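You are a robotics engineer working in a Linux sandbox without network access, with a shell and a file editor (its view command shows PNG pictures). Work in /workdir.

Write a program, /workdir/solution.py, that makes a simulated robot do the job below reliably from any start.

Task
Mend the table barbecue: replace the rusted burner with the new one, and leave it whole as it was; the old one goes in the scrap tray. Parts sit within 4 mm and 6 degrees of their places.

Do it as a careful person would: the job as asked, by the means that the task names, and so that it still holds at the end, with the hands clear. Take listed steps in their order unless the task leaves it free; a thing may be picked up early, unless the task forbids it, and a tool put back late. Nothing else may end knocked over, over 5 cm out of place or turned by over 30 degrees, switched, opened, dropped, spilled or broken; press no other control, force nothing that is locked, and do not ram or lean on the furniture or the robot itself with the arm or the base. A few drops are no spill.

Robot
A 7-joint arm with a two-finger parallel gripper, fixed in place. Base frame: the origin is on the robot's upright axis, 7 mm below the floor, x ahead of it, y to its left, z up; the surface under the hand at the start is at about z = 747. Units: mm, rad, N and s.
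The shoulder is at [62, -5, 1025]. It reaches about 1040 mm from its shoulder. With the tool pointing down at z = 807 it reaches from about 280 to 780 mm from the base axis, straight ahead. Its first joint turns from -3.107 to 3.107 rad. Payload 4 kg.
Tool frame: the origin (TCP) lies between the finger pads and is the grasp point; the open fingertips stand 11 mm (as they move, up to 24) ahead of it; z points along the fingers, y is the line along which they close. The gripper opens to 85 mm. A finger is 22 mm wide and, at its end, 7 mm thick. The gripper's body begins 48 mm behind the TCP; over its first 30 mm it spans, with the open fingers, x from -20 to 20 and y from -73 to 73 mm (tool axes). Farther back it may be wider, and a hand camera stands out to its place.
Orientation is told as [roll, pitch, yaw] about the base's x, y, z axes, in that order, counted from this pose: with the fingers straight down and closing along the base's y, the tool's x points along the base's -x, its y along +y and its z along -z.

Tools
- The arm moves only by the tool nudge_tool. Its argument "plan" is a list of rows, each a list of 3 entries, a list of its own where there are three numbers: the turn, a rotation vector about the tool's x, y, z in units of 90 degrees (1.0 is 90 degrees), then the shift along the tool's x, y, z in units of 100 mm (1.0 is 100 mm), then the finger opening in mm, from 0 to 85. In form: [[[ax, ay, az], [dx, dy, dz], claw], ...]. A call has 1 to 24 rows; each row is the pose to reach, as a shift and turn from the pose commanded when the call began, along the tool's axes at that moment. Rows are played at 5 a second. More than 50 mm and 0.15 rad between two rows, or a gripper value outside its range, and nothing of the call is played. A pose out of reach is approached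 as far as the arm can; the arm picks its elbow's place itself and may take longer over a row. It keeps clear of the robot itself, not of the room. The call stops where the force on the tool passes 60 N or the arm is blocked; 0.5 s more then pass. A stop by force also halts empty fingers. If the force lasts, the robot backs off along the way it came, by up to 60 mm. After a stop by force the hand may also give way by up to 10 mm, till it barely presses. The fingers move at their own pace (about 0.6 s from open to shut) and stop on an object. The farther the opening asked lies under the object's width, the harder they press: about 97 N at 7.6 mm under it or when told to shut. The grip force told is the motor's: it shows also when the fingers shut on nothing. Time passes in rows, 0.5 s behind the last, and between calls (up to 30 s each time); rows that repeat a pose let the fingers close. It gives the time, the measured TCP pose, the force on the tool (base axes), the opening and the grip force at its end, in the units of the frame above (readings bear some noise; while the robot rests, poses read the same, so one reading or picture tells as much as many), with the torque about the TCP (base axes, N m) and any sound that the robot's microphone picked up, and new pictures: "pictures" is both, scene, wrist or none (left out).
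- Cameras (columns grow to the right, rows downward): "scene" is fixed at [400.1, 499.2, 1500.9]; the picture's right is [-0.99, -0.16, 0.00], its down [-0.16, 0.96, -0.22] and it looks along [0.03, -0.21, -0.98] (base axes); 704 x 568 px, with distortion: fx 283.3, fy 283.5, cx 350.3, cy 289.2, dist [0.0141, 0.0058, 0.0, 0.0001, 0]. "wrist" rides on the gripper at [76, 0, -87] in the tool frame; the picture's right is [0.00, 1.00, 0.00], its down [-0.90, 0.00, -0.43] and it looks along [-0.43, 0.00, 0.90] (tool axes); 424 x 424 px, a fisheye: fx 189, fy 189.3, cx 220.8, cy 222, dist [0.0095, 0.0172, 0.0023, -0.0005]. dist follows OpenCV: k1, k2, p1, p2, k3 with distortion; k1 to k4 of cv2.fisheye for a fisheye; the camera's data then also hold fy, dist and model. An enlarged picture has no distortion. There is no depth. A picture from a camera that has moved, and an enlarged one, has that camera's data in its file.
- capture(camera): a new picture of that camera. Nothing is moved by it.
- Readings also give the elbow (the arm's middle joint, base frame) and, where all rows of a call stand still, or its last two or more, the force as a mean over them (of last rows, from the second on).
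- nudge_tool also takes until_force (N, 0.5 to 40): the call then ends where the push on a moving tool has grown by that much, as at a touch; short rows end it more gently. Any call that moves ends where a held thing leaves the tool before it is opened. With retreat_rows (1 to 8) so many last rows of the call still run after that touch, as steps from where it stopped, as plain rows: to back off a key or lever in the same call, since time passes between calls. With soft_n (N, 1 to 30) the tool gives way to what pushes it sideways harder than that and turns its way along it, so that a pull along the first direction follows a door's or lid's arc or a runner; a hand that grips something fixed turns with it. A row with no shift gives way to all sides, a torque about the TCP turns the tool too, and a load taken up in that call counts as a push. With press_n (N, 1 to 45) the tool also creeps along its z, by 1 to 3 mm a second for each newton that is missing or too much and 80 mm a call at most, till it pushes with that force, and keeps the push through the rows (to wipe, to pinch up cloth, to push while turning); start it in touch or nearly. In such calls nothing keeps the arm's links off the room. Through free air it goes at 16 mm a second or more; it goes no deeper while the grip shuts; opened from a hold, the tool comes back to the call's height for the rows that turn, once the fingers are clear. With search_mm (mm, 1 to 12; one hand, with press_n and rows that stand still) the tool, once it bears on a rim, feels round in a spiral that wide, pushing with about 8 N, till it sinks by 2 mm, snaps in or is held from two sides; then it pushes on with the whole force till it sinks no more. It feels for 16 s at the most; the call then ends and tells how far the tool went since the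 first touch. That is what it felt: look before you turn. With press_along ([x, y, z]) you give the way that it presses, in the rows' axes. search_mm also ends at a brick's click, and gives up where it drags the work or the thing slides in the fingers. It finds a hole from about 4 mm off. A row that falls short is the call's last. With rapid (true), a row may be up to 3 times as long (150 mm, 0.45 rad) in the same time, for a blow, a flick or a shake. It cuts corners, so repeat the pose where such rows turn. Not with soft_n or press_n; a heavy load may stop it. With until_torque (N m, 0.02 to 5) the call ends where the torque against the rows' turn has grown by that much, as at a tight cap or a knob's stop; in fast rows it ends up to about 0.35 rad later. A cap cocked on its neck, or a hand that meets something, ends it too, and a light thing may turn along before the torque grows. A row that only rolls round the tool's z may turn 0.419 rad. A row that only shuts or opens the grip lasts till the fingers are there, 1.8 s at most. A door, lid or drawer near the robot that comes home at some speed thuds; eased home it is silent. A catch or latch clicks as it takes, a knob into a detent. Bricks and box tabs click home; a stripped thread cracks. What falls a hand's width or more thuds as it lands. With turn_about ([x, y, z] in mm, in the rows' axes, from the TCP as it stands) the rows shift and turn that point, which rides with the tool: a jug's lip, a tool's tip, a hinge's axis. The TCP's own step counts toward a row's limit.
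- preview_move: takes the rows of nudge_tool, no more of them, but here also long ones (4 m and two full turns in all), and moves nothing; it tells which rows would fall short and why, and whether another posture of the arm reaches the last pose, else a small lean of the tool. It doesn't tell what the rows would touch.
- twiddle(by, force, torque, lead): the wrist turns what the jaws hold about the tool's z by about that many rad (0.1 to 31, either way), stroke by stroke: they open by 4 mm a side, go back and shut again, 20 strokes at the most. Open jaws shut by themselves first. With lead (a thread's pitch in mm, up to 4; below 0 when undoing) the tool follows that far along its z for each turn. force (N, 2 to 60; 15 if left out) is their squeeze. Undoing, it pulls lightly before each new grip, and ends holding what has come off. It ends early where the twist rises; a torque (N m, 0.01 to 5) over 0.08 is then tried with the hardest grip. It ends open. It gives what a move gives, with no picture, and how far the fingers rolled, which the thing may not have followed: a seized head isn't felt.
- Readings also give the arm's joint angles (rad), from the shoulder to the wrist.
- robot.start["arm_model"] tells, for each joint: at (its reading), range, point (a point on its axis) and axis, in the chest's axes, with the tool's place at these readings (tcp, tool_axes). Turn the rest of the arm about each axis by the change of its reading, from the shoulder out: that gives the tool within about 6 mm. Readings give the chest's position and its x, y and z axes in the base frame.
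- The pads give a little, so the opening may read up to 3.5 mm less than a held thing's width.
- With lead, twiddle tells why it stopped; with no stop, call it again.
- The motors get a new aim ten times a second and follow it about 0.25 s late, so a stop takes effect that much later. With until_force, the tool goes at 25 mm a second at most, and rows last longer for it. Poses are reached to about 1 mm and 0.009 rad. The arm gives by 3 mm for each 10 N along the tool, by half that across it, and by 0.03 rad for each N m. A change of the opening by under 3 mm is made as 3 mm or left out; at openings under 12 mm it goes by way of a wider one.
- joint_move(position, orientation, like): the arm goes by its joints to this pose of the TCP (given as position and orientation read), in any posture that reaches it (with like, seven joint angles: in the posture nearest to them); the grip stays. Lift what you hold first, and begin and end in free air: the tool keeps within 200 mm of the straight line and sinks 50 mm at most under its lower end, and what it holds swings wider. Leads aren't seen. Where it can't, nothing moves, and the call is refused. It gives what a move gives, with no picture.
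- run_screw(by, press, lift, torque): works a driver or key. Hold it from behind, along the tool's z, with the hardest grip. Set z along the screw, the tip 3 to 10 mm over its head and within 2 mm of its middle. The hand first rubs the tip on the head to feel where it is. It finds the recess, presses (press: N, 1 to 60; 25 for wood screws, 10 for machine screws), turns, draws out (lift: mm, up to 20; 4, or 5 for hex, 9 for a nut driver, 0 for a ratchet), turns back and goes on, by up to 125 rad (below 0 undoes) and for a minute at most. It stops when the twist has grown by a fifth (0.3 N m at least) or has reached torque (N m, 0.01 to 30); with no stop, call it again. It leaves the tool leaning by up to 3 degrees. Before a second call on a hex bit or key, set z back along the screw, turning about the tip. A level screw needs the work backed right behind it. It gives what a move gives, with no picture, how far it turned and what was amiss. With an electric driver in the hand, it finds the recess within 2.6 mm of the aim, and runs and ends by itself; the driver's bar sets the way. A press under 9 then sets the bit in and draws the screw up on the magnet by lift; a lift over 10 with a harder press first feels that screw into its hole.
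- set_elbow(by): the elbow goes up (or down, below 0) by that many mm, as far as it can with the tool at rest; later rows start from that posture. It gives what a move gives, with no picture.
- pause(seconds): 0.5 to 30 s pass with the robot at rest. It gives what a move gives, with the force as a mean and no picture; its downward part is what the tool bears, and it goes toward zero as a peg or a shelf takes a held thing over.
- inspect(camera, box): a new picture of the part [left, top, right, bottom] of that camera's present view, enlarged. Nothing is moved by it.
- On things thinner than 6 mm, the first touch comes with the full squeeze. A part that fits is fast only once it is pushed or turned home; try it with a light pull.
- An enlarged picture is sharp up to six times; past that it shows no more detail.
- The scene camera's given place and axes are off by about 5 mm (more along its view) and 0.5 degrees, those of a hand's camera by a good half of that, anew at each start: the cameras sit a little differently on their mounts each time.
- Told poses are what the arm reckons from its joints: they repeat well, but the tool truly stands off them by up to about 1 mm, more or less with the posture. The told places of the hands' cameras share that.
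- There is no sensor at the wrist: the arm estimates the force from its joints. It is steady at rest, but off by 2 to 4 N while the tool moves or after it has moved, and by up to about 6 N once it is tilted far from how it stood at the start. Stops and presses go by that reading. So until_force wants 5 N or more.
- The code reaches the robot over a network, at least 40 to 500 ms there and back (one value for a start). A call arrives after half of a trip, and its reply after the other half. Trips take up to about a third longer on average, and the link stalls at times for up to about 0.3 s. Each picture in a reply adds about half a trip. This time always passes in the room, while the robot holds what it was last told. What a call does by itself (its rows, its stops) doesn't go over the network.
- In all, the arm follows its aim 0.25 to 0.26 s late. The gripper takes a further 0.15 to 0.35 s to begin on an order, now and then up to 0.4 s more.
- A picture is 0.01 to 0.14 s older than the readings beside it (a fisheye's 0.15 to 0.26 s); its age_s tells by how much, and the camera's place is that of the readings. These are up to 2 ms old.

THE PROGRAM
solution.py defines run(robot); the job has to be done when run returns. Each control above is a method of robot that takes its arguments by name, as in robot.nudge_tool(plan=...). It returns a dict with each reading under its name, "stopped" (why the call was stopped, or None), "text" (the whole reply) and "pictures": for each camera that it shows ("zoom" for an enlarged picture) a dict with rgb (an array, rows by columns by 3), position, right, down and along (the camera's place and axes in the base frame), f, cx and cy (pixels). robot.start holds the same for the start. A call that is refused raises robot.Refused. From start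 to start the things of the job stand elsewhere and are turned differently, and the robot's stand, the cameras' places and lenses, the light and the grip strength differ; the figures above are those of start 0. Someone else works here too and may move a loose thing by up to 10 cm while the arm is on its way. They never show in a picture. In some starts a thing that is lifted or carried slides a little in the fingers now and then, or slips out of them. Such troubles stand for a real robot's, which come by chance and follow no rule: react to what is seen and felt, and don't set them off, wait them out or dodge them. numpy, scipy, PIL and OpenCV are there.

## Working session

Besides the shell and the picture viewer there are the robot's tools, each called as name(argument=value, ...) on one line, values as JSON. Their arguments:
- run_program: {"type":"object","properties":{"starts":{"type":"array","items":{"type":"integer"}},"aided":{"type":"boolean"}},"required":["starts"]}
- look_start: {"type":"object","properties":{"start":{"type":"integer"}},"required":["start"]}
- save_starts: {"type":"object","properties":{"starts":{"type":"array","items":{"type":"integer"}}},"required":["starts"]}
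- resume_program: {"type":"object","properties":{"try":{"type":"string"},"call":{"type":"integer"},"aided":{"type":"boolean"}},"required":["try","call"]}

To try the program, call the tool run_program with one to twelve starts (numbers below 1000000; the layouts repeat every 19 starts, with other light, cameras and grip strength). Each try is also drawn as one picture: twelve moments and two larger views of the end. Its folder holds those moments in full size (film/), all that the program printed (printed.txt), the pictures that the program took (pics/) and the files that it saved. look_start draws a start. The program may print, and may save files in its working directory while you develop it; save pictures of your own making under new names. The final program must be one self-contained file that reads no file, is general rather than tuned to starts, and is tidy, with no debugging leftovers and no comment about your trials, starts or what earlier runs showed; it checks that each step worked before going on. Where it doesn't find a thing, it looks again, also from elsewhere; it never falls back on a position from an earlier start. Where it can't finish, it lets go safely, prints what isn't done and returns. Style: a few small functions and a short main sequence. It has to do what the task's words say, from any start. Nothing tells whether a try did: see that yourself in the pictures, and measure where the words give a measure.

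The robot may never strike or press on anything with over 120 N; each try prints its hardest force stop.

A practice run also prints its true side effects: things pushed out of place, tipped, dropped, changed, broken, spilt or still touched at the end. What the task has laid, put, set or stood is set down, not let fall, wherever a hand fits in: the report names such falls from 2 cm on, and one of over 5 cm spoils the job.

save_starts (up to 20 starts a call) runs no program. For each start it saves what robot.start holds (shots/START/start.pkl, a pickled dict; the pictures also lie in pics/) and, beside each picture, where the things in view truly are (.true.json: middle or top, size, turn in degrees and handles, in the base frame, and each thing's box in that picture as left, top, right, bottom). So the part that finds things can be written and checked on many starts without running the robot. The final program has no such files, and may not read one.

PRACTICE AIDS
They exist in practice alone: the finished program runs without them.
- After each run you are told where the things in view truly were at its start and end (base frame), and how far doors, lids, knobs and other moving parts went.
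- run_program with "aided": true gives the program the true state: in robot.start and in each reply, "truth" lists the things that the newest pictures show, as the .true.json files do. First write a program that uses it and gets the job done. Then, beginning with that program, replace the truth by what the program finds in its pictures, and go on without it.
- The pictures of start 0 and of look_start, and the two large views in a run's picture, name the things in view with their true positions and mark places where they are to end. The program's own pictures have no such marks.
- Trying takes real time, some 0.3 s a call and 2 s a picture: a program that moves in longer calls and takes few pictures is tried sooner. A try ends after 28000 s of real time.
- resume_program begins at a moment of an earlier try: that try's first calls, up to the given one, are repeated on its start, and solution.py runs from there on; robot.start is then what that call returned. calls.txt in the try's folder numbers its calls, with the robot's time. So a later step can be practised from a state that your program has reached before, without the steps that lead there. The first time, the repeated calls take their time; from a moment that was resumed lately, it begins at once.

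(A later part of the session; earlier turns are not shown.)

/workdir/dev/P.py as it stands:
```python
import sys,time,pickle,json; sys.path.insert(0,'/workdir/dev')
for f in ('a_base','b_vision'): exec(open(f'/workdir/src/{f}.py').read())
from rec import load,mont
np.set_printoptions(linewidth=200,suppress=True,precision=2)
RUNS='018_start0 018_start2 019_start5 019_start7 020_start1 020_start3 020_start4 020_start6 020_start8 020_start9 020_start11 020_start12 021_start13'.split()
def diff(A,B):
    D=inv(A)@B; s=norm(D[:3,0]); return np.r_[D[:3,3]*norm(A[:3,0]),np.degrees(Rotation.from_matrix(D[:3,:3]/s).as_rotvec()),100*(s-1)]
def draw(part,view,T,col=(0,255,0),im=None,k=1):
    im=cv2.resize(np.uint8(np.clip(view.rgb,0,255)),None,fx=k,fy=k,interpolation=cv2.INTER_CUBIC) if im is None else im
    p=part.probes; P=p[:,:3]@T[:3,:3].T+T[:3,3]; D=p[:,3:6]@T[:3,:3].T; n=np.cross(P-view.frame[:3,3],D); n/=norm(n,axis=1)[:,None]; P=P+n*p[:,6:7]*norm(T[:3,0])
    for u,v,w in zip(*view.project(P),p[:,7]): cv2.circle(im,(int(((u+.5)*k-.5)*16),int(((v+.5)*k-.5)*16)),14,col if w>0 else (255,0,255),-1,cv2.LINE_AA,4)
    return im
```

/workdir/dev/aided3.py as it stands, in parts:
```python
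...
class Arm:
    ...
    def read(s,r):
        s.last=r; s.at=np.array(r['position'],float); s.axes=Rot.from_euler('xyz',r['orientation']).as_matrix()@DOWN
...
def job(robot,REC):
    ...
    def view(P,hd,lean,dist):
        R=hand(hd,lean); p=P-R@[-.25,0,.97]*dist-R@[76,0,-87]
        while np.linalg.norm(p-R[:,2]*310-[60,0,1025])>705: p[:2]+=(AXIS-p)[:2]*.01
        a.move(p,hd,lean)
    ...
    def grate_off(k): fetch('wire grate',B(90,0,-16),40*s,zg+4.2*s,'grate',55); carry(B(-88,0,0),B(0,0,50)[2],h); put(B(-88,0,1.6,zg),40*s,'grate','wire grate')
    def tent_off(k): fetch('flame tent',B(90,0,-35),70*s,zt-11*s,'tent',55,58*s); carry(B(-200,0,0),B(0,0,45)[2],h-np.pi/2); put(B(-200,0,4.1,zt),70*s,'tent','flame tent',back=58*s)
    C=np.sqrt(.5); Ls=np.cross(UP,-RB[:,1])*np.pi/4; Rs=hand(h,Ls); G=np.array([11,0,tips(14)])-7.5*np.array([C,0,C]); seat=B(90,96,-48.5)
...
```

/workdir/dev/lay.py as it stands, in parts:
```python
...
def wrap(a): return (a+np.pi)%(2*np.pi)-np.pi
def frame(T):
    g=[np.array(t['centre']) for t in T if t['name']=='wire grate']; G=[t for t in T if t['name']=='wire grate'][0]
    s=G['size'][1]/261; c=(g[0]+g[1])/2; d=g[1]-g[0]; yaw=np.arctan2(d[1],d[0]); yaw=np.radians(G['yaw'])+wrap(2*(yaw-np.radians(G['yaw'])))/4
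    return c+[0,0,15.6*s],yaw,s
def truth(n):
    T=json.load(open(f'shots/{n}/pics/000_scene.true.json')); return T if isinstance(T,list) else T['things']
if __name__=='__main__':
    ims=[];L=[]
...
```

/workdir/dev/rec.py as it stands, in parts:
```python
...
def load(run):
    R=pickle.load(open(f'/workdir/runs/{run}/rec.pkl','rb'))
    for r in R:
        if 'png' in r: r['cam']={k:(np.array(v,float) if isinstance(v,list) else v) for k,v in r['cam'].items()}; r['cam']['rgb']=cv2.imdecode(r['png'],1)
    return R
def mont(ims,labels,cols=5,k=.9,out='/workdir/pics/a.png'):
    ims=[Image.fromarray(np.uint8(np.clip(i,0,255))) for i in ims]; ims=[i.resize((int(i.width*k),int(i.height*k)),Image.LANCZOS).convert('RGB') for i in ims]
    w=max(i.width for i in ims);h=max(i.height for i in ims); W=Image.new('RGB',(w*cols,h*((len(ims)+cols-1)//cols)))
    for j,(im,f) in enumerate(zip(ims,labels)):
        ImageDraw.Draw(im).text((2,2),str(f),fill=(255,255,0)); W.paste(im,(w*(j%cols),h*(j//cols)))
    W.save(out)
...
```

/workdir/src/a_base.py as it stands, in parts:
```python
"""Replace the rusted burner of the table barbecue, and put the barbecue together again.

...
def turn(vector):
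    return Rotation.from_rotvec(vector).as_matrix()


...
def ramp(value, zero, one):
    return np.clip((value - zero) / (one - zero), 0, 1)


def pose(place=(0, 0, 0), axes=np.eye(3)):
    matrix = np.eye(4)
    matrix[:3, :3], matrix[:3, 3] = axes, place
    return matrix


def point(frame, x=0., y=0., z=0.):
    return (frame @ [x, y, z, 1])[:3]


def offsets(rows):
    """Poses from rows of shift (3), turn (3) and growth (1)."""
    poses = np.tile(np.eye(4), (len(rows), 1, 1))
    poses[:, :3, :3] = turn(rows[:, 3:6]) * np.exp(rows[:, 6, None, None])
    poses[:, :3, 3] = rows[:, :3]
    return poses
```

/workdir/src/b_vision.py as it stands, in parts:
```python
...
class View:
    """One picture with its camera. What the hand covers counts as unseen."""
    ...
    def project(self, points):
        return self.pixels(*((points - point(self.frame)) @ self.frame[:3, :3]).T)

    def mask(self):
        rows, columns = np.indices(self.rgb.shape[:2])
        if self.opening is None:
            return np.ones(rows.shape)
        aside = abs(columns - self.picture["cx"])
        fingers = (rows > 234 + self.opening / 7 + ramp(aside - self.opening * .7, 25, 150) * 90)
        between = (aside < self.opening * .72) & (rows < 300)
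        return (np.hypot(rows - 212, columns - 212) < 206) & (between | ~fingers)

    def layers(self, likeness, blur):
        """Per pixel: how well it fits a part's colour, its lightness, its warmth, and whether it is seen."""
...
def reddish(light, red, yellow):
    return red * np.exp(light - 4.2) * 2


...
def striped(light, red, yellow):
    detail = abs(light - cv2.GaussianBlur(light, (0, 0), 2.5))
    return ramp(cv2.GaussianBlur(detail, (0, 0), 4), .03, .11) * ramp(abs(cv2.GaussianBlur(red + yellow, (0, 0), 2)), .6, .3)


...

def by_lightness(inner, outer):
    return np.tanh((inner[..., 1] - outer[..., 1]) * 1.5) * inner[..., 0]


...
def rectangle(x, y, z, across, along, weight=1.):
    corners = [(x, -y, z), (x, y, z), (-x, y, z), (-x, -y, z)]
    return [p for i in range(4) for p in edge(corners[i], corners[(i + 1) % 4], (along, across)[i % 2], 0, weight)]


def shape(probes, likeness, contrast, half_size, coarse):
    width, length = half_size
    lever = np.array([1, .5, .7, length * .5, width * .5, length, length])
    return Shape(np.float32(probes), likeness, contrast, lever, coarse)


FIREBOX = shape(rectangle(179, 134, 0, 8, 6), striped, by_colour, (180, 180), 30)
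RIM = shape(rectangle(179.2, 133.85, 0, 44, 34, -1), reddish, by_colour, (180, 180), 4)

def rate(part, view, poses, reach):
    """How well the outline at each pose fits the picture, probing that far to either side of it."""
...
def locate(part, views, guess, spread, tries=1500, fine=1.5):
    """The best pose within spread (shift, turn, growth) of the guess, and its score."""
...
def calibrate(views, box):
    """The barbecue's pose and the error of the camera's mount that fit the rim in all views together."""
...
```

```bash
cd /workdir; cat > dev/t2.py <<'E'
from P import *
CAL={}
for run in RUNS+['021_start2','021_start6','021_start14','019_start1','019_start3','019_start9']:
    R=load(run); r0=R[0]; G=pose(r0['TB'],turn(Z*r0['yaw'])*r0['s'])
    v=View(r0['cam'],opening=85); P=np.random.default_rng(0).uniform(-1,1,(500,3))*[150,100,0]@G[:3,:3].T+r0['TB']; u,w=v.project(P); white=v.rgb[w.astype(int),u.astype(int)].mean(0)
    V=[View(r['cam'],white,opening=r['opening']) for r in R if r['tag']=='overview' or r['tag'].startswith('cal')]
    t=time.time(); T,q=locate(RIM,V,G@offsets(np.array([[8,-6,5,0,0,.03,.03]]))[0],[20,20,20,0,0,.08,.1],4000); T,M=calibrate(V,T)
    V=[View(v.picture,white,M,85) for v in V]
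    print(run,len(V),diff(G,T),'mount',diff(np.eye(4),M)[:6],np.array([rate(RIM,v,T[None],1.5)[0] for v in V]),round(time.time()-t,1)); CAL[run]=(white,T,M)
pickle.dump(CAL,open('/workdir/dev/cal.pkl','wb'))
E
python3 dev/t2.py
```

```text
018_start0 5 [-1.5  -0.43 -1.8   0.    0.    0.37 -0.2 ] mount [-0.56  0.33  1.71 -0.48  0.26 -0.46] [0.43 0.48 0.47 0.39 0.46] 1.1
018_start2 5 [ 0.71 -0.29 -1.7   0.    0.    0.28 -0.74] mount [-0.75 -0.8  -1.27 -0.2  -0.13 -0.08] [0.5  0.56 0.53 0.45 0.56] 1.1
019_start5 5 [-0.63 -1.61 -0.98  0.    0.    0.25  2.25] mount [-3.63  1.86 -1.05 -0.32  0.36 -0.65] [0.47 0.46 0.45 0.43 0.55] 1.1
019_start7 5 [ 0.33  0.54 -1.35  0.    0.    0.22 -0.34] mount [ 2.43 -0.62  3.75 -0.14 -0.09 -0.05] [0.51 0.57 0.51 0.45 0.63] 1.1
020_start1 4 [ 0.57  0.21  0.17  0.    0.   -0.18 -1.55] mount [ 0.83 -2.48 -5.01  0.01  0.08  0.14] [0.45 0.46 0.39 0.33] 0.9
020_start3 4 [-0.43 -0.46 -2.02  0.    0.    0.73 -1.03] mount [ 1.02 -2.49  3.47  0.08  0.05 -0.02] [0.48 0.54 0.49 0.44] 0.9
020_start4 4 [ 0.51 -0.15 -4.12  0.    0.   -0.4   1.22] mount [ 0.87  2.96  1.28 -0.26  0.06  0.3 ] [0.48 0.49 0.47 0.39] 0.9
020_start6 4 [-0.23 -2.73 -2.33  0.    0.   -0.44  2.93] mount [-1.51  2.38 -6.61  0.01 -0.03 -0.09] [0.64 0.66 0.58 0.49] 0.9
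020_start8 4 [-1.75  1.24 -4.04  0.    0.   -0.13 -0.25] mount [ 0.89 -0.46  1.6  -0.36  0.16 -0.08] [0.4  0.47 0.42 0.36] 0.9
020_start9 4 [ 0.88  1.1   0.13  0.    0.    0.48 -2.83] mount [-0.51  0.01  6.33  0.13  0.4  -0.03] [0.49 0.45 0.43 0.38] 0.9
020_start11 4 [ 1.2   0.61 -0.1   0.    0.    0.08  0.25] mount [ 2.62 -1.72 -4.54 -0.03 -0.05  0.18] [0.42 0.45 0.41 0.37] 0.8
020_start12 4 [-0.49  0.59  1.8   0.    0.   -0.2  -0.21] mount [ 0.39  1.81 -4.47  0.16  0.19  0.33] [0.44 0.46 0.43 0.36] 0.9
021_start13 4 [-0.87 -0.01 -1.69  0.    0.   -0.38 -1.39] mount [-0.78 -1.04  0.27 -0.1   0.22  0.12] [0.45 0.48 0.44 0.38] 0.8
021_start2 4 [ 0.43 -0.16 -1.74  0.    0.    0.24 -0.86] mount [-0.17 -0.29 -0.86 -0.07 -0.26 -0.04] [0.49 0.56 0.48 0.44] 0.9
021_start6 4 [ 0.39 -2.06 -1.82  0.    0.   -0.35  2.25] mount [-1.49  0.83 -5.77 -0.13  0.04 -0.02] [0.64 0.67 0.58 0.49] 0.9
021_start14 4 [-0.1  -0.02 -3.75  0.    0.    0.36 -0.3 ] mount [-0.21  3.65  5.48 -0.04  0.08  0.02] [0.59 0.57 0.5  0.5 ] 0.9
019_start1 5 [ 0.14 -0.15 -1.85  0.    0.    0.03  0.36] mount [-0.28 -2.76 -7.68 -0.15  0.26  0.19] [0.45 0.48 0.43 0.35 0.46] 1.2
019_start3 5 [ 0.05 -0.12 -2.06  0.    0.    0.22 -0.44] mount [ 2.7  -2.52  2.08  0.02 -0.25  0.23] [0.46 0.53 0.54 0.46 0.5 ] 1.1
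019_start9 5 [-0.02  0.32  0.65  0.    0.    0.44 -1.56] mount [-1.48  0.2   2.16 -0.16  0.43 -0.  ] [0.5  0.45 0.46 0.38 0.49] 1.2
```

```bash
cd /workdir; cat > dev/gt.py <<'E'
from P import *
import lay
from scipy.optimize import least_squares
# joint fit of all starts: part positions in the barbecue's frame and each start's pose
D=[]
for n in range(19):
    T=lay.truth(n); TB,yaw,s=lay.frame(T); G=pose(TB,turn(Z*yaw)*s); d={}
    W=json.load(open(f'/workdir/shots/{n}/pics/000_wrist.true.json')); W=W if isinstance(W,list) else W['things']
    for t in T+W:
        if 'centre' in t and t['name'] in('wire grate','flame tent','table barbecue','first barbecue dial','second barbecue dial'):
            l=point(inv(G),*t['centre']); d[t['name'],'bar' not in t['name'] and l[0]>0]=t
    D.append((TB,yaw,s,d))
keys=sorted({k for *_,d in D for k in d})
for n,(TB,yaw,s,d) in enumerate(D): print(n,round(s,3),[(np.array(d[k]['size'])/s).round(1).tolist() for k in keys if k in d and k[0] in('table barbecue','flame tent','wire grate') and not k[1]])
def res(x):
    L=x[:3*len(keys)].reshape(-1,3).copy(); S=x[3*len(keys):6*len(keys)].reshape(-1,3); out=[]
    for i,k in enumerate(keys):
        if k[0]=='wire grate': L[i]=[89.9*(1 if k[1] else -1),0,-15.6]
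    for n,(TB,yaw,s,d) in enumerate(D):
        q=x[6*len(keys)+5*n:][:5]; G=pose(TB+q[:3],turn(Z*(yaw+q[3]))*(s+q[4]))
        for k,t in d.items():
            i=keys.index(k); out+=list(point(G,*L[i])-t['centre'])
            if 'dial' not in k[0]: out+=list(S[i]*(s+q[4])-t['size'])
        out+=[wrap(yaw+q[3]-np.radians(d['wire grate',True]['yaw']))*57,q[4]*30]
    return np.array(out)
r=least_squares(res,np.zeros(6*len(keys)+95)); print(np.std(r.fun),abs(r.fun).max()); print(dict(zip(keys,r.x[:3*len(keys)].reshape(-1,3).round(1).tolist())))
GT={n:pose(TB+q[:3],turn(Z*(yaw+q[3]))*(s+q[4])) for n,((TB,yaw,s,d),q) in enumerate(zip(D,r.x[6*len(keys):].reshape(-1,5)))}
print(r.x[6*len(keys):].reshape(-1,5)*[1,1,1,57,100]); pickle.dump(GT,open('/workdir/dev/gt.pkl','wb'))
E
python3 dev/gt.py
```

```text
0 0.916 [[56.8, 242.4, 21.8], [365.8, 287.2, 128.9], [172.5, 261.0, 13.1]]
1 1.0 [[56.0, 242.0, 22.0], [365.0, 286.0, 129.0], [172.0, 261.0, 13.0]]
2 0.935 [[56.7, 241.7, 22.5], [364.8, 286.7, 129.4], [172.2, 261.0, 12.8]]
3 1.011 [[56.4, 241.2, 21.7], [364.8, 285.7, 128.5], [172.0, 261.0, 12.9]]
4 0.95 [[56.8, 242.1, 22.1], [172.6, 261.0, 12.6]]
5 0.992 [[56.4, 241.9, 22.2], [172.3, 261.0, 13.1]]
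6 1.034 [[56.1, 241.7, 22.2], [364.4, 286.1, 128.6], [172.1, 261.0, 13.5]]
7 0.989 [[56.7, 241.8, 22.3], [365.2, 286.3, 129.5], [172.0, 261.0, 13.2]]
8 0.996 [[56.2, 241.9, 22.1], [364.4, 286.1, 128.5], [172.7, 261.0, 13.0]]
9 1.054 [[56.0, 242.0, 21.8], [364.5, 285.7, 129.1], [172.7, 261.0, 13.3]]
10 1.0 [[56.0, 242.0, 22.0], [172.0, 261.0, 13.0]]
11 0.95 [[56.8, 242.1, 22.1], [365.2, 286.3, 129.4], [172.6, 261.0, 12.6]]
12 0.981 [[56.1, 241.6, 22.4], [172.3, 261.0, 13.3]]
13 0.931 [[56.9, 241.7, 22.6], [365.2, 286.8, 128.9], [172.9, 261.0, 12.9]]
14 1.073 [[55.9, 241.4, 22.4], [364.5, 286.2, 128.6], [172.4, 261.0, 13.0]]
15 1.008 [[56.6, 242.1, 21.8], [365.2, 285.8, 129.0], [172.7, 261.0, 12.9]]
16 0.981 [[56.1, 241.6, 22.4], [365.0, 286.5, 129.5], [172.3, 261.0, 13.3]]
17 1.008 [[56.6, 242.1, 21.8], [365.2, 286.8, 129.0], [172.7, 261.0, 12.9]]
18 0.966 [[55.9, 241.3, 21.8], [364.6, 285.9, 128.4], [171.9, 261.0, 13.5]]
0.23060838156826866 0.7207214671310567
{('first barbecue dial', False): [-89.9, -158.6, -67.6], ('flame tent', np.False_): [-89.9, -0.0, -35.2], ('flame tent', np.True_): [89.9, 0.0, -35.2], ('second barbecue dial', False): [89.9, -158.3, -67.6], ('table barbecue', False): [0.0, -5.8, -64.6], ('wire grate', np.False_): [118.2, -31.5, -205.4], ('wire grate', np.True_): [102.5, 28.8, 53.9]}
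[[-0.12 -0.09 -0.09 -0.08  0.02]
 [-0.02 -0.19 -0.17  0.2  -0.17]
 [-0.03  0.02 -0.37 -0.   -0.13]
 [-0.13 -0.09 -0.33  0.21 -0.27]
 [ 0.07  0.   -0.09 -0.02 -0.1 ]
 [-0.02  0.18  0.29  0.13 -0.19]
 [-0.13  0.06 -0.38 -0.19 -0.2 ]
 [ 0.09 -0.05  0.24  0.1  -0.15]
 [ 0.    0.08 -0.29 -0.06 -0.19]
 [ 0.03 -0.09  0.39 -0.03 -0.2 ]
 [ 0.04  0.13  0.19 -0.24 -0.17]
 [ 0.09 -0.04  0.01  0.14 -0.1 ]
 [-0.   -0.    0.08  0.09 -0.17]
 [ 0.1  -0.1   0.27  0.15 -0.05]
 [ 0.17  0.07 -0.21  0.06 -0.25]
 [-0.01 -0.15  0.35 -0.13 -0.12]
 [ 0.16  0.09  0.02 -0.05 -0.17]
 [-0.09  0.08 -0.34  0.12 -0.05]
 [-0.   -0.02 -0.02 -0.17 -0.27]]
```

```bash
cd /workdir; cat >> dev/P.py <<'E'
GT={n:G@np.diag([1.0017]*3+[1]) for n,G in pickle.load(open('/workdir/dev/gt.pkl','rb')).items()}
def gt(run): return GT[int(run.split('start')[1])%19]
def whiteof(cam,G):
    v=View(cam); P=np.random.default_rng(0).uniform(-1,1,(500,3))*[150,100,0]@G[:3,:3].T+G[:3,3]; u,w=v.project(P); return v.rgb[w.astype(int),u.astype(int)].mean(0)
E
cat > dev/t2.py <<'E'
from P import *
from scipy.optimize import least_squares
def rim_points(view,box,reach):
    p=RIM.probes; P=p[:,:3]@box[:3,:3].T+box[:3,3]; D=p[:,3:6]@box[:3,:3].T
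    at=np.array(view.project(P)); t=np.array(view.project(P+D))-at; t/=norm(t,axis=0); n=np.array([-t[1],t[0]])
    k=np.arange(-reach,reach+.1,.25); lay=view.layers(reddish,.6); g=at[:,:,None]+n[:,:,None]*k
    pr=np.mean([cv2.remap(lay,*np.float32(g+t[:,:,None]*j),cv2.INTER_CUBIC) for j in (-2,-1,0,1,2)],0)
    d=pr[:,4:,0]-pr[:,:-4,0]; i=d.argmax(1); ok=(pr[...,3].min(1)>.95)&(d.max(1)>.05)
    w=np.maximum(d-.7*d.max(1,keepdims=True),0)*(abs(np.arange(d.shape[1])-i[:,None])<8); o=(w@k[2:-2])/(w.sum(1)+1e-9)
    return p[ok,:3],(at+n*o)[:,ok],n[:,ok]
def calib(views,box,bias=True):
    doubt=np.array([2,2,3,.004,.004,.004]); frames=[v.frame for v in views]; x=np.zeros(12)
    def put(x):
        M=offsets(np.r_[x[5:11],0][None])[0]
        for v,f in zip(views,frames): v.frame=f@M
        return box@offsets(np.insert(x[:5],[3,3],0)[None])[0],M
    for reach in 6,4,3:
        T,_=put(x); obs=[rim_points(v,T,reach) for v in views]
        def res(x):
            T,_=put(x); return np.concatenate([((np.array(v.project(P@T[:3,:3].T+T[:3,3]))-uv)*n).sum(0)+x[11]*bias for v,(P,uv,n) in zip(views,obs)]+[.3*x[5:11]/doubt])
        sc=np.r_[1,1,1,.005,.005,doubt/2,.3]
        r=least_squares(lambda y:res((y-1)*sc),x/sc+1,loss='soft_l1',f_scale=.3,diff_step=.03); x=(r.x-1)*sc
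    return (*put(x),x[11],np.median(abs(r.fun)))
if __name__=='__main__':
  for tags,bias in ((('overview','cal0','cal1','cal2','side','see grate'),0),(('overview','cal0','cal1','cal2','side','see grate'),1),(('overview','cal1','cal2','see grate'),0)):
    E=[];CAL={}
    for run in RUNS+['021_start2','021_start6']:
        R=load(run); G=gt(run); white=whiteof(R[0]['cam'],G)
        V=[View(r['cam'],white,opening=r['opening']) for r in [[r for r in R if r['tag']==t][:1] for t in tags] for r in r]
        T,q=locate(RIM,V,G@offsets(np.array([[8,-6,5,0,0,.03,.03]]))[0],[20,20,20,0,0,.08,.1],4000); T,M,b,m=calib(V,T,bias)
        if len(tags)>4: print(run.ljust(12),len(V),diff(G,T)[[0,1,2,5,6]],'mount',diff(np.eye(4),M)[:6],round(b,2),round(m,2))
        CAL[run]=(white,T,M); E.append(diff(G,T))
    print(np.mean(E,0),np.std(E,0))
    if len(tags)>4 and not bias: pickle.dump(CAL,open('/workdir/dev/cal.pkl','wb'))
E
python3 dev/t2.py
```

```text
018_start0   6 [-1.27 -0.23 -2.78  0.27 -0.45] mount [-1.05  0.81  3.34 -0.33  0.32 -0.25] 0.0 0.2
018_start2   6 [ 0.83 -0.38 -2.12  0.09 -0.44] mount [-1.01  0.73 -0.78  0.05 -0.13  0.13] 0.0 0.14
019_start5   6 [ 0.29 -1.63 -1.56  0.06 -0.26] mount [-1.99  1.3   5.6  -0.2   0.11 -0.71] 0.0 0.34
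019_start7   6 [ 0.38  0.15 -2.64  0.3  -0.81] mount [ 2.73 -0.28  6.22 -0.01 -0.13 -0.28] 0.0 0.14
020_start1   6 [ 0.32  0.27 -1.09  0.01 -0.64] mount [ 0.45 -1.98 -5.53  0.06  0.18 -0.25] 0.0 0.32
020_start3   6 [-0.2   0.07 -3.51 -0.09 -0.56] mount [ 1.1  -2.56  4.83  0.11 -0.01  0.46] 0.0 0.28
020_start4   6 [ 0.95 -0.07 -4.92 -0.06 -0.59] mount [ 0.66  0.91  6.05 -0.43  0.15  0.04] 0.0 0.15
020_start6   6 [ 0.37 -2.16 -4.01 -0.35 -0.17] mount [-1.83  0.12  3.42  0.08  0.    0.05] 0.0 0.24
020_start8   6 [-1.78  1.11 -3.77  0.17  0.23] mount [ 1.44 -2.03  0.34 -0.65  0.14 -0.49] 0.0 0.19
020_start9   6 [ 0.87  1.03  0.91  0.32 -0.28] mount [-0.48  1.09 -0.83  0.04  0.35  0.14] 0.0 0.22
020_start11  6 [ 1.24  0.51 -0.71 -0.2   0.16] mount [ 4.95 -2.31 -3.66 -0.11 -0.44  0.1 ] 0.0 0.2
020_start12  6 [-0.33  0.23 -0.65  0.33 -0.45] mount [ 1.15  2.78 -0.95  0.38  0.18 -0.41] 0.0 0.31
021_start13  6 [-1.43 -0.16 -2.82  0.05 -0.35] mount [-0.27 -0.87 -1.37 -0.13  0.21 -0.53] 0.0 0.17
021_start2   6 [ 0.66 -0.06 -1.64  0.14 -0.43] mount [-0.88 -0.1  -1.43 -0.05 -0.16  0.07] 0.0 0.14
021_start6   6 [ 1.02 -1.61 -3.25 -0.21 -1.02] mount [-2.16 -0.05  4.56  0.12  0.12  0.11] 0.0 0.24
[ 0.13 -0.2  -2.3   0.    0.    0.06 -0.4 ] [0.91 0.9  1.48 0.   0.   0.2  0.31]
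018_start0   6 [-1.66 -0.09 -0.78  0.23  0.86] mount [-0.69  0.78  1.67 -0.37  0.24 -0.23] -1.23 0.16
018_start2   6 [ 0.59 -0.15  0.23 -0.01  1.01] mount [-1.    0.58 -2.41  0.   -0.15  0.24] -1.46 0.13
019_start5   6 [-0.06 -1.61  0.32  0.1   0.61] mount [-2.12  1.4   3.92 -0.22  0.13 -0.72] -0.84 0.29
019_start7   6 [ 0.03  0.32 -0.75  0.26  0.34] mount [ 2.71 -0.37  4.61 -0.06 -0.13 -0.23] -1.13 0.09
020_start1   6 [ 0.08  0.51  1.8  -0.14  1.3 ] mount [ 0.83 -2.06 -7.56  0.02  0.11 -0.09] -1.83 0.15
020_start3   6 [-0.48 -0.   -0.27 -0.12  0.84] mount [ 1.37 -1.3   2.22  0.22 -0.06  0.56] -1.45 0.16
020_start4   6 [ 0.82  0.06 -3.58 -0.07  0.48] mount [ 0.42  0.33  5.08 -0.53  0.19  0.09] -1.06 0.19
020_start6   6 [ 0.06 -2.1  -2.65 -0.48  0.93] mount [-1.42  0.13  2.42  0.06 -0.08  0.16] -1.08 0.24
020_start8   6 [-1.93  1.09 -3.2   0.17  0.71] mount [ 1.84 -1.96 -0.19 -0.65  0.08 -0.52] -0.44 0.18
020_start9   6 [0.46 1.09 2.76 0.18 0.9 ] mount [ 0.05  1.36 -2.35  0.03  0.25  0.23] -1.16 0.18
020_start11  6 [ 0.86  0.66  1.09 -0.24  1.54] mount [ 5.15 -2.69 -5.14 -0.2  -0.47  0.13] -1.3 0.19
020_start12  6 [-1.09  0.29  2.1   0.17  1.53] mount [ 1.84  3.33 -3.11  0.42  0.04 -0.25] -1.75 0.16
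021_start13  6 [-1.54 -0.15 -2.12  0.06  0.11] mount [-0.15 -0.76 -1.95 -0.13  0.2  -0.52] -0.44 0.16
021_start2   6 [ 0.51  0.   -0.15  0.11  0.63] mount [-0.87 -0.25 -2.39 -0.09 -0.17  0.11] -1.08 0.1
021_start6   6 [ 0.84 -1.46 -1.87 -0.24  0.23] mount [-2.6  -0.95  3.69 -0.02  0.19  0.19] -1.33 0.25
[-0.17 -0.1  -0.47  0.    0.   -0.    0.8 ] [0.92 0.9  1.87 0.   0.   0.2  0.42]
[ 0.17 -0.33 -2.46  0.    0.    0.37 -0.1 ] [0.87 1.11 2.05 0.   0.   0.4  0.78]
```

```bash
cd /workdir; python3 - <<'E'
s=open('src/b_vision.py').read()
s=s.replace("    return red * np.exp(light - 4.2) * 2\n","    return (np.exp(red) - 1 - (1 - np.exp(-yellow)) * 1.1) * np.exp(light - (red - yellow) / 3 - 4.2) * 3\n")
open('src/b_vision.py','w').write(s)
E
cat > dev/t.py <<'E'
from P import *
ims=[];L=[]
for run in '020_start1 020_start4 020_start8 019_start5'.split():
    R=load(run); G=gt(run); white=whiteof(R[0]['cam'],G)
    for tag in 'overview','cal1','see grate','see old':
        r=[r for r in R if r['tag']==tag][0]; v=View(r['cam'],white,opening=r['opening']); l=v.layers(reddish,.6); im=np.dstack([l[...,0]*100+100]*3); im[...,2]+=100*(1-l[...,3]); ims.append(im); L.append(run+tag)
mont(ims,L,4,1)
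E
python3 dev/t.py
```

```text
(no output)
```

View /workdir/pics/a.png

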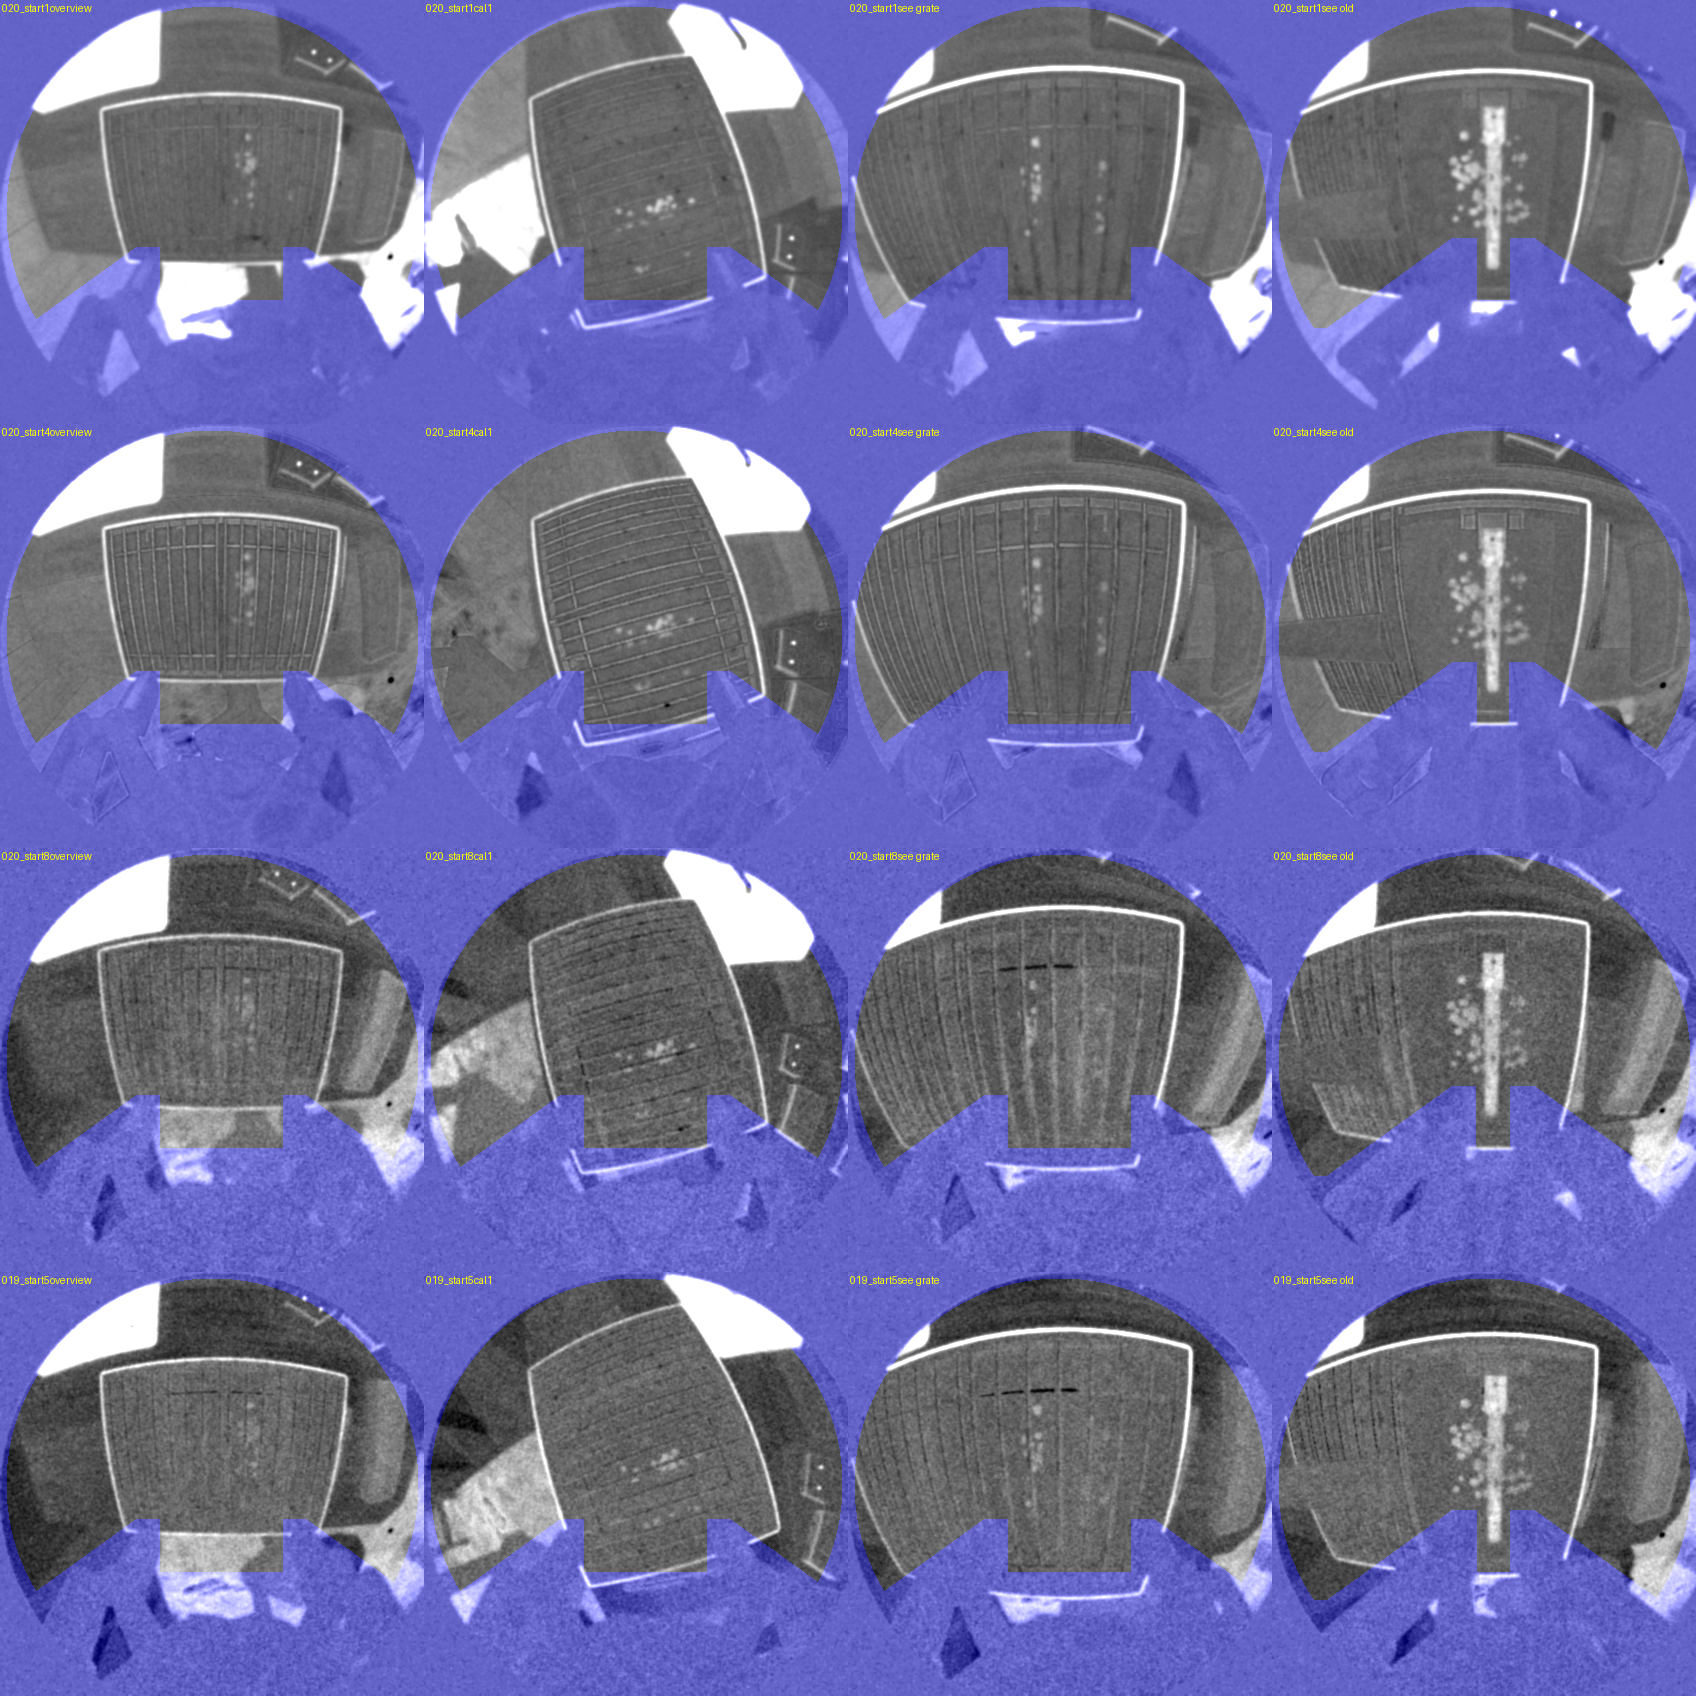

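```bash
cd /workdir; python3 - <<'E'
s=open('src/b_vision.py').read()
s=s.replace("RIM = shape(rectangle(179.2, 133.85, 0, 44, 34, -1), reddish, by_colour, (180, 180), 4)","RIM = shape(band(rectangle(180.75, 135.4, 0, 44, 34), 1.5), reddish, by_ridge, (180, 180), 5)")
s=s.replace('''def shape(probes''','''def band(probes, radius):
    return [[*p[:3], *np.multiply(p[3:6], side), radius, p[7]] for side in (1, -1) for p in probes]


def shape(probes''')
s=s.replace('''def by_lightness''','''def by_ridge(inner, outer):
    return np.tanh(np.minimum(inner[..., 0], 1.5) - abs(outer[..., 0]))


def by_lightness''')
s=s.replace("(rows < 300)","(rows < 328)").replace("(aside < self.opening * .72)","(aside < self.opening * .66)")
s=s.replace("""    detail = abs(light - cv2.GaussianBlur(light, (0, 0), 2.5))
    return ramp(cv2.GaussianBlur(detail, (0, 0), 4), .03, .11) * ramp(abs(cv2.GaussianBlur(red + yellow, (0, 0), 2)), .6, .3)""","""    detail = abs(light - cv2.GaussianBlur(light, (0, 0), 3))
    return ramp(cv2.GaussianBlur(detail, (0, 0), 4), .11, .2)""")
open('src/b_vision.py','w').write(s)
s=open('dev/t2.py').read()
a=s.index('def rim_points'); b=s.index('def calib')
s=s[:a]+'''def rim_points(view,box,reach):
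    p=RIM.probes[:len(RIM.probes)//2]; P=p[:,:3]@box[:3,:3].T+box[:3,3]; D=p[:,3:6]@box[:3,:3].T
    at=np.array(view.project(P)); t=np.array(view.project(P+D))-at; t/=norm(t,axis=0); n=np.array([-t[1],t[0]])
    k=np.arange(-reach,reach+.1,.25); lay=view.layers(reddish,.6); g=at[:,:,None]+n[:,:,None]*k
    pr=np.mean([cv2.remap(lay,*np.float32(g+t[:,:,None]*j),cv2.INTER_CUBIC) for j in (-2,-1,0,1,2)],0)
    d=pr[...,0]; top=d.max(1); ends=d[:,[0,-1]].max(1); ok=(pr[...,3].min(1)>.95)&(top>.4)&(ends<.35*top)&((np.cross(D,Z)*(view.frame[:3,3]-P)).sum(1)<0)
    w=np.maximum(d-.6*top[:,None],0); o=(w@k)/(w.sum(1)+1e-9)
    return p[ok,:3],(at+n*o)[:,ok],n[:,ok]
'''+s[b:].replace('6,4,3','7,5,5')
open('dev/t2.py','w').write(s)
E
python3 dev/t2.py
```

```text
018_start0   6 [-1.2  -0.04 -1.07  0.19 -0.77] mount [-1.    1.09  3.24 -0.26  0.3  -0.16] 0.0 0.16
018_start2   6 [ 0.77 -0.15 -0.3  -0.01 -0.55] mount [-0.79 -0.   -0.46 -0.04 -0.18  0.23] 0.0 0.12
019_start5   6 [-0.13 -1.7   0.2  -0.08  1.11] mount [-2.73  3.1   2.16  0.01  0.2  -0.53] 0.0 0.34
019_start7   6 [ 0.07  0.1  -0.31  0.24 -0.01] mount [ 2.41  0.47  3.85  0.05 -0.09 -0.17] 0.0 0.1
020_start1   6 [ 0.11  0.18  1.28 -0.22  0.26] mount [-0.53 -0.82 -7.51  0.2   0.24  0.14] 0.0 0.19
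020_start3   6 [-0.1  -0.06 -1.3  -0.07 -0.75] mount [ 1.18 -2.32  4.74  0.17 -0.02  0.58] 0.0 0.21
020_start4   6 [ 0.62  0.07 -2.59 -0.15  0.46] mount [-0.38  1.41  2.95 -0.43  0.3   0.19] 0.0 0.14
020_start6   6 [-0.1  -2.29 -1.96 -0.47  0.69] mount [-1.96  1.37  0.84  0.18 -0.02  0.17] 0.0 0.26
020_start8   6 [-1.69  1.36 -1.67  0.18 -0.29] mount [ 2.05 -1.92  1.07 -0.53  0.05 -0.46] 0.0 0.2
020_start9   6 [ 0.81  0.95  1.81  0.24 -0.76] mount [ 0.58 -0.52  1.02 -0.12  0.16  0.18] 0.0 0.18
020_start11  6 [ 0.79  0.51  1.63 -0.34  1.46] mount [ 4.59 -1.13 -7.24 -0.04 -0.4   0.21] 0.0 0.19
020_start12  6 [-0.6   0.53  1.3   0.19  0.3 ] mount [ 1.13  3.43 -3.31  0.45  0.14 -0.2 ] 0.0 0.28
021_start13  6 [-1.34 -0.05 -1.74  0.08 -1.27] mount [ 0.07 -2.14  0.92 -0.25  0.15 -0.53] 0.0 0.12
021_start2   6 [ 0.52  0.02 -0.04  0.09 -0.3 ] mount [-0.95 -0.73 -1.5  -0.16 -0.15  0.13] 0.0 0.11
021_start6   6 [ 0.5  -1.87 -1.01 -0.26  1.34] mount [-3.59  1.87 -1.62  0.21  0.31  0.27] 0.0 0.17
[-0.06 -0.16 -0.39  0.    0.   -0.03  0.06] [0.78 0.99 1.35 0.   0.   0.22 0.81]
018_start0   6 [-1.39 -0.02 -0.21  0.18 -0.15] mount [-0.84  1.04  2.66 -0.28  0.27 -0.13] -0.64 0.13
018_start2   6 [ 0.67 -0.11  0.38 -0.03 -0.08] mount [-0.83 -0.13 -0.89 -0.07 -0.18  0.25] -0.5 0.11
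019_start5   6 [-0.09 -1.62 -0.18 -0.08  0.81] mount [-2.82  2.93  2.46 -0.    0.2  -0.54] 0.31 0.31
019_start7   6 [ 0.09  0.09 -0.4   0.25 -0.06] mount [ 2.4   0.48  3.89  0.06 -0.09 -0.18] 0.06 0.1
020_start1   6 [ 0.05  0.2   1.66 -0.21  0.62] mount [ 0.41 -1.72 -7.02  0.07  0.12  0.03] -0.72 0.18
020_start3   6 [-0.27 -0.11  0.05 -0.04 -0.33] mount [ 1.39 -2.36  4.22  0.15 -0.05  0.58] -0.72 0.16
020_start4   6 [ 0.59  0.07 -2.47 -0.16  0.54] mount [-0.35  1.41  2.89 -0.43  0.29  0.2 ] -0.09 0.14
020_start6   6 [-0.18 -2.31 -1.64 -0.5   0.92] mount [-1.82  1.41  0.78  0.17 -0.05  0.21] -0.3 0.25
020_start8   6 [-1.57  1.37 -2.29  0.19 -0.61] mount [ 1.58 -2.09  0.67 -0.57  0.13 -0.47] 0.65 0.22
020_start9   6 [ 0.72  0.93  2.19  0.24 -0.6 ] mount [ 0.71 -0.45  0.91 -0.11  0.14  0.19] -0.25 0.18
020_start11  6 [ 0.72  0.53  1.91 -0.34  1.54] mount [ 4.67 -1.39 -7.02 -0.08 -0.41  0.21] -0.27 0.2
020_start12  6 [-0.9   0.57  2.61  0.17  1.11] mount [ 1.34  3.29 -3.79  0.42  0.1  -0.14] -1.03 0.22
021_start13  6 [-1.31 -0.06 -1.89  0.08 -1.37] mount [ 0.   -2.1   0.95 -0.24  0.17 -0.54] 0.13 0.12
021_start2   6 [ 0.49  0.02  0.13  0.09 -0.2 ] mount [-0.93 -0.68 -1.63 -0.15 -0.16  0.13] -0.1 0.1
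021_start6   6 [ 0.43 -1.9  -0.71 -0.28  1.58] mount [-3.48  2.07 -1.49  0.24  0.29  0.3 ] -0.37 0.19
[-0.13 -0.16 -0.06  0.    0.   -0.03  0.25] [0.78 0.99 1.56 0.   0.   0.22 0.82]
[-0.06 -0.28 -0.68  0.    0.   -0.07  0.09] [0.78 1.2  2.18 0.   0.   0.4  0.79]
```

```bash
cd /workdir; python3 - <<'E'
s=open('dev/t2.py').read()
s=s.replace("def calib(views,box,bias=True):","def calib(views,box,mode,G):").replace("+x[11]*bias","").replace("+[.3*x[5:11]/doubt])","+[.3*x[5:11]/doubt,np.repeat([(T[2,3]-G[2,3])*.5*(mode>0),(norm(T[:3,0])/norm(G[:3,0])-1)*70*(mode>1)],300)])")
a=s.index("  for tags")
s=s[:a]+'''  for tags,mode in ((('overview','cal0','cal1','cal2','side','see grate'),1),(('overview','cal1','cal2','see grate'),1),(('overview','cal1','cal2','see grate'),2),(('overview','cal0','cal1','cal2','side','see grate'),2)):
    E=[];CAL={}
    for run in RUNS+['021_start2','021_start6']:
        R=load(run); G=gt(run); white=whiteof(R[0]['cam'],G)
        V=[View(r['cam'],white,opening=r['opening']) for r in [[r for r in R if r['tag']==t][:1] for t in tags] for r in r]
        T,q=locate(RIM,V,G@offsets(np.array([[8,-6,5,0,0,.03,.03]]))[0],[20,20,20,0,0,.08,.1],4000); T,M,b,m=calib(V,T,mode,G)
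        if mode==2: print(run.ljust(12),len(V),diff(G,T)[[0,1,2,5,6]],'mount',diff(np.eye(4),M)[:6],point(M,0,30,125)-[0,30,125],round(m,2))
        CAL[run]=(white,T,M); E.append(diff(G,T))
    print(np.mean(E,0),np.std(E,0))
    pickle.dump(CAL,open('/workdir/dev/cal.pkl','wb'))
'''
open('dev/t2.py','w').write(s)
E
python3 dev/t2.py
```

```text
[-0.07 -0.15 -0.01  0.    0.   -0.02  0.09] [0.8  0.97 0.02 0.   0.   0.22 0.76]
[-0.05 -0.17 -0.01  0.    0.   -0.07  0.12] [0.8  1.05 0.02 0.   0.   0.37 0.77]
018_start0   4 [-1.38  0.07 -0.01  0.2  -0.04] mount [-1.8   2.25  0.65 -0.12  0.43 -0.08] [-0.81  2.51  0.59] 0.03
018_start2   4 [ 0.71 -0.13  0.01  0.01 -0.03] mount [-1.69  0.5  -1.82  0.02 -0.04  0.29] [-1.93  0.46 -1.81] 0.02
019_start5   4 [ 0.43 -1.66 -0.03 -0.82  0.03] mount [-1.    3.84  5.52  0.3  -0.19  0.02] [-1.43  3.18  5.68] 0.02
019_start7   4 [ 0.09  0.11 -0.01 -0.   -0.  ] mount [ 3.06  1.05  3.95  0.17 -0.24  0.02] [2.52 0.68 4.03] 0.0
020_start1   4 [0.15 0.01 0.   0.29 0.01] mount [-1.29 -2.69 -6.37 -0.06  0.5  -0.36] [-0.01 -2.55 -6.41] 0.01
020_start3   4 [-0.26 -0.06  0.01  0.21 -0.03] mount [ 0.05 -1.37  1.82  0.22  0.19  0.46] [ 0.22 -1.84  1.94] 0.02
020_start4   4 [ 0.68  0.16 -0.05 -0.2   0.05] mount [-0.5   2.64  1.46 -0.29  0.33  0.22] [0.1  3.28 1.31] 0.03
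020_start6   4 [-0.08 -2.3  -0.04 -0.16  0.03] mount [-2.51  1.28  0.64  0.2   0.14 -0.16] [-2.12  0.84  0.75] 0.02
020_start8   4 [-1.41  1.53 -0.02 -0.57 -0.  ] mount [ 2.43  0.46 -0.93 -0.24 -0.15  0.38] [ 1.9   0.99 -1.06] 0.01
020_start9   4 [ 0.91  0.84  0.03 -0.08 -0.03] mount [-0.03  0.41  1.06  0.01  0.19  0.62] [0.05 0.38 1.06] 0.02
020_start11  4 [ 1.25  0.61  0.03 -0.44  0.02] mount [ 4.05 -2.67 -3.08 -0.24 -0.35  0.38] [ 3.08 -2.16 -3.21] 0.01
020_start12  4 [-0.78  0.35  0.03  0.71  0.01] mount [ 0.04  1.9  -1.68  0.27  0.41 -0.65] [ 1.27  1.31 -1.55] 0.01
021_start13  4 [-1.55  0.12 -0.01 -0.29 -0.05] mount [ 0.22  0.43 -3.08  0.08  0.1  -0.15] [ 0.51  0.26 -3.04] 0.03
021_start2   4 [ 0.51  0.01  0.01 -0.09 -0.02] mount [-1.01 -0.06 -1.98 -0.06 -0.18  0.34] [-1.58  0.07 -2.01] 0.01
021_start6   4 [ 0.67 -1.84 -0.03  0.33  0.05] mount [-3.13  0.24  0.24  0.03  0.39 -0.47] [-2.04  0.17  0.26] 0.04
[-0.   -0.14 -0.01  0.    0.   -0.06  0.  ] [0.87 0.99 0.02 0.   0.   0.37 0.03]
018_start0   6 [-1.45  0.06 -0.01  0.19 -0.04] mount [-1.08  2.08  0.79 -0.14  0.31 -0.17] [-0.31  2.38  0.71] 0.03
018_start2   6 [ 0.61 -0.13  0.   -0.04 -0.03] mount [-0.86  0.54 -1.8   0.02 -0.18  0.24] [-1.37  0.48 -1.79] 0.02
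019_start5   6 [ 0.22 -1.62  0.   -0.04  0.02] mount [-2.52  1.77  4.59 -0.13  0.18 -0.59] [-1.82  2.06  4.52] 0.02
019_start7   6 [ 0.07  0.14 -0.01  0.25  0.  ] mount [ 2.44  0.57  3.55  0.07 -0.09 -0.18] [2.33 0.43 3.58] 0.0
020_start1   6 [ 0.21  0.11  0.01 -0.26  0.01] mount [-0.36 -1.66 -5.85  0.1   0.22  0.14] [ 0.06 -1.87 -5.8 ] 0.01
020_start3   6 [-0.26 -0.03 -0.01 -0.04 -0.03] mount [ 1.08 -1.08  2.07  0.31  0.01  0.55] [ 0.81 -1.75  2.23] 0.02
020_start4   6 [ 0.82  0.04 -0.06 -0.03  0.04] mount [-0.41  2.46  1.47 -0.31  0.33  0.05] [0.28 3.15 1.3 ] 0.03
020_start6   6 [ 0.   -2.09 -0.03 -0.43  0.02] mount [-1.78  1.7   0.54  0.23 -0.04  0.09] [-1.91  1.19  0.66] 0.02
020_start8   6 [-1.73  1.34 -0.02  0.28 -0.  ] mount [ 2.06 -1.24 -1.16 -0.47  0.06 -0.54] [ 2.49 -0.21 -1.41] 0.01
020_start9   6 [ 0.68  0.82  0.03  0.12 -0.03] mount [ 0.47 -0.31  1.14 -0.09  0.18  0.28] [ 0.71 -0.12  1.09] 0.02
020_start11  6 [ 1.12  0.57  0.02 -0.33  0.03] mount [ 4.69 -3.31 -2.82 -0.3  -0.43  0.19] [ 3.66 -2.67 -2.98] 0.02
020_start12  6 [-0.51  0.56  0.01  0.11  0.  ] mount [ 1.16  2.76 -1.51  0.37  0.12 -0.13] [ 1.49  1.94 -1.32] 0.01
021_start13  6 [-1.53 -0.   -0.03  0.08 -0.04] mount [ 0.12 -0.26 -3.25 -0.03  0.16 -0.54] [ 0.76 -0.2  -3.27] 0.03
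021_start2   6 [ 0.46  0.01  0.01  0.07 -0.02] mount [-0.98 -0.44 -2.11 -0.12 -0.15  0.15] [-1.38 -0.18 -2.17] 0.01
021_start6   6 [ 0.75 -1.68 -0.03 -0.2   0.05] mount [-3.28  1.15  0.28  0.16  0.28  0.18] [-2.77  0.81  0.36] 0.03
[-0.04 -0.13 -0.01  0.    0.   -0.02 -0.  ] [0.87 0.92 0.02 0.   0.   0.2  0.03]
```

```bash
cd /workdir; cat > dev/t.py <<'E'
from P import *
CAL=pickle.load(open('/workdir/dev/cal.pkl','rb'))
ims=[];L=[]
for run in '020_start1 020_start4 020_start8 019_start5'.split():
    R=load(run); white,T,M=CAL[run]
    for tag in 'overview','cal0','side':
        r=[r for r in R if r['tag']==tag][0]; v=View(r['cam'],white,M,opening=r['opening']); H=pose(r['at'],r['axes']); k=4
        im=cv2.resize(np.uint8(np.clip(255*(v.rgb/200)**.6,0,255)),None,fx=k,fy=k,interpolation=cv2.INTER_CUBIC); w=r['opening']/2
        for sg in 1,-1:
            for p in [(-11,w,11),(11,w,11),(11,w+7,11),(-11,w,-26),(11,w,-26),(11,w+12,5),(11,w+12,-20)]:
                u,q=v.project(point(H,p[0],p[1]*sg,p[2])[None]); cv2.circle(im,(int((u[0]+.5)*k),int((q[0]+.5)*k)),2,(0,255,0),-1)
        ims.append(np.hstack([im[235*k:335*k,110*k:180*k],im[235*k:335*k,260*k:330*k]])); L.append(run+tag+str(r['opening']))
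mont(ims,L,3,1)
E
python3 dev/t.py
```

```text
(no output)
```

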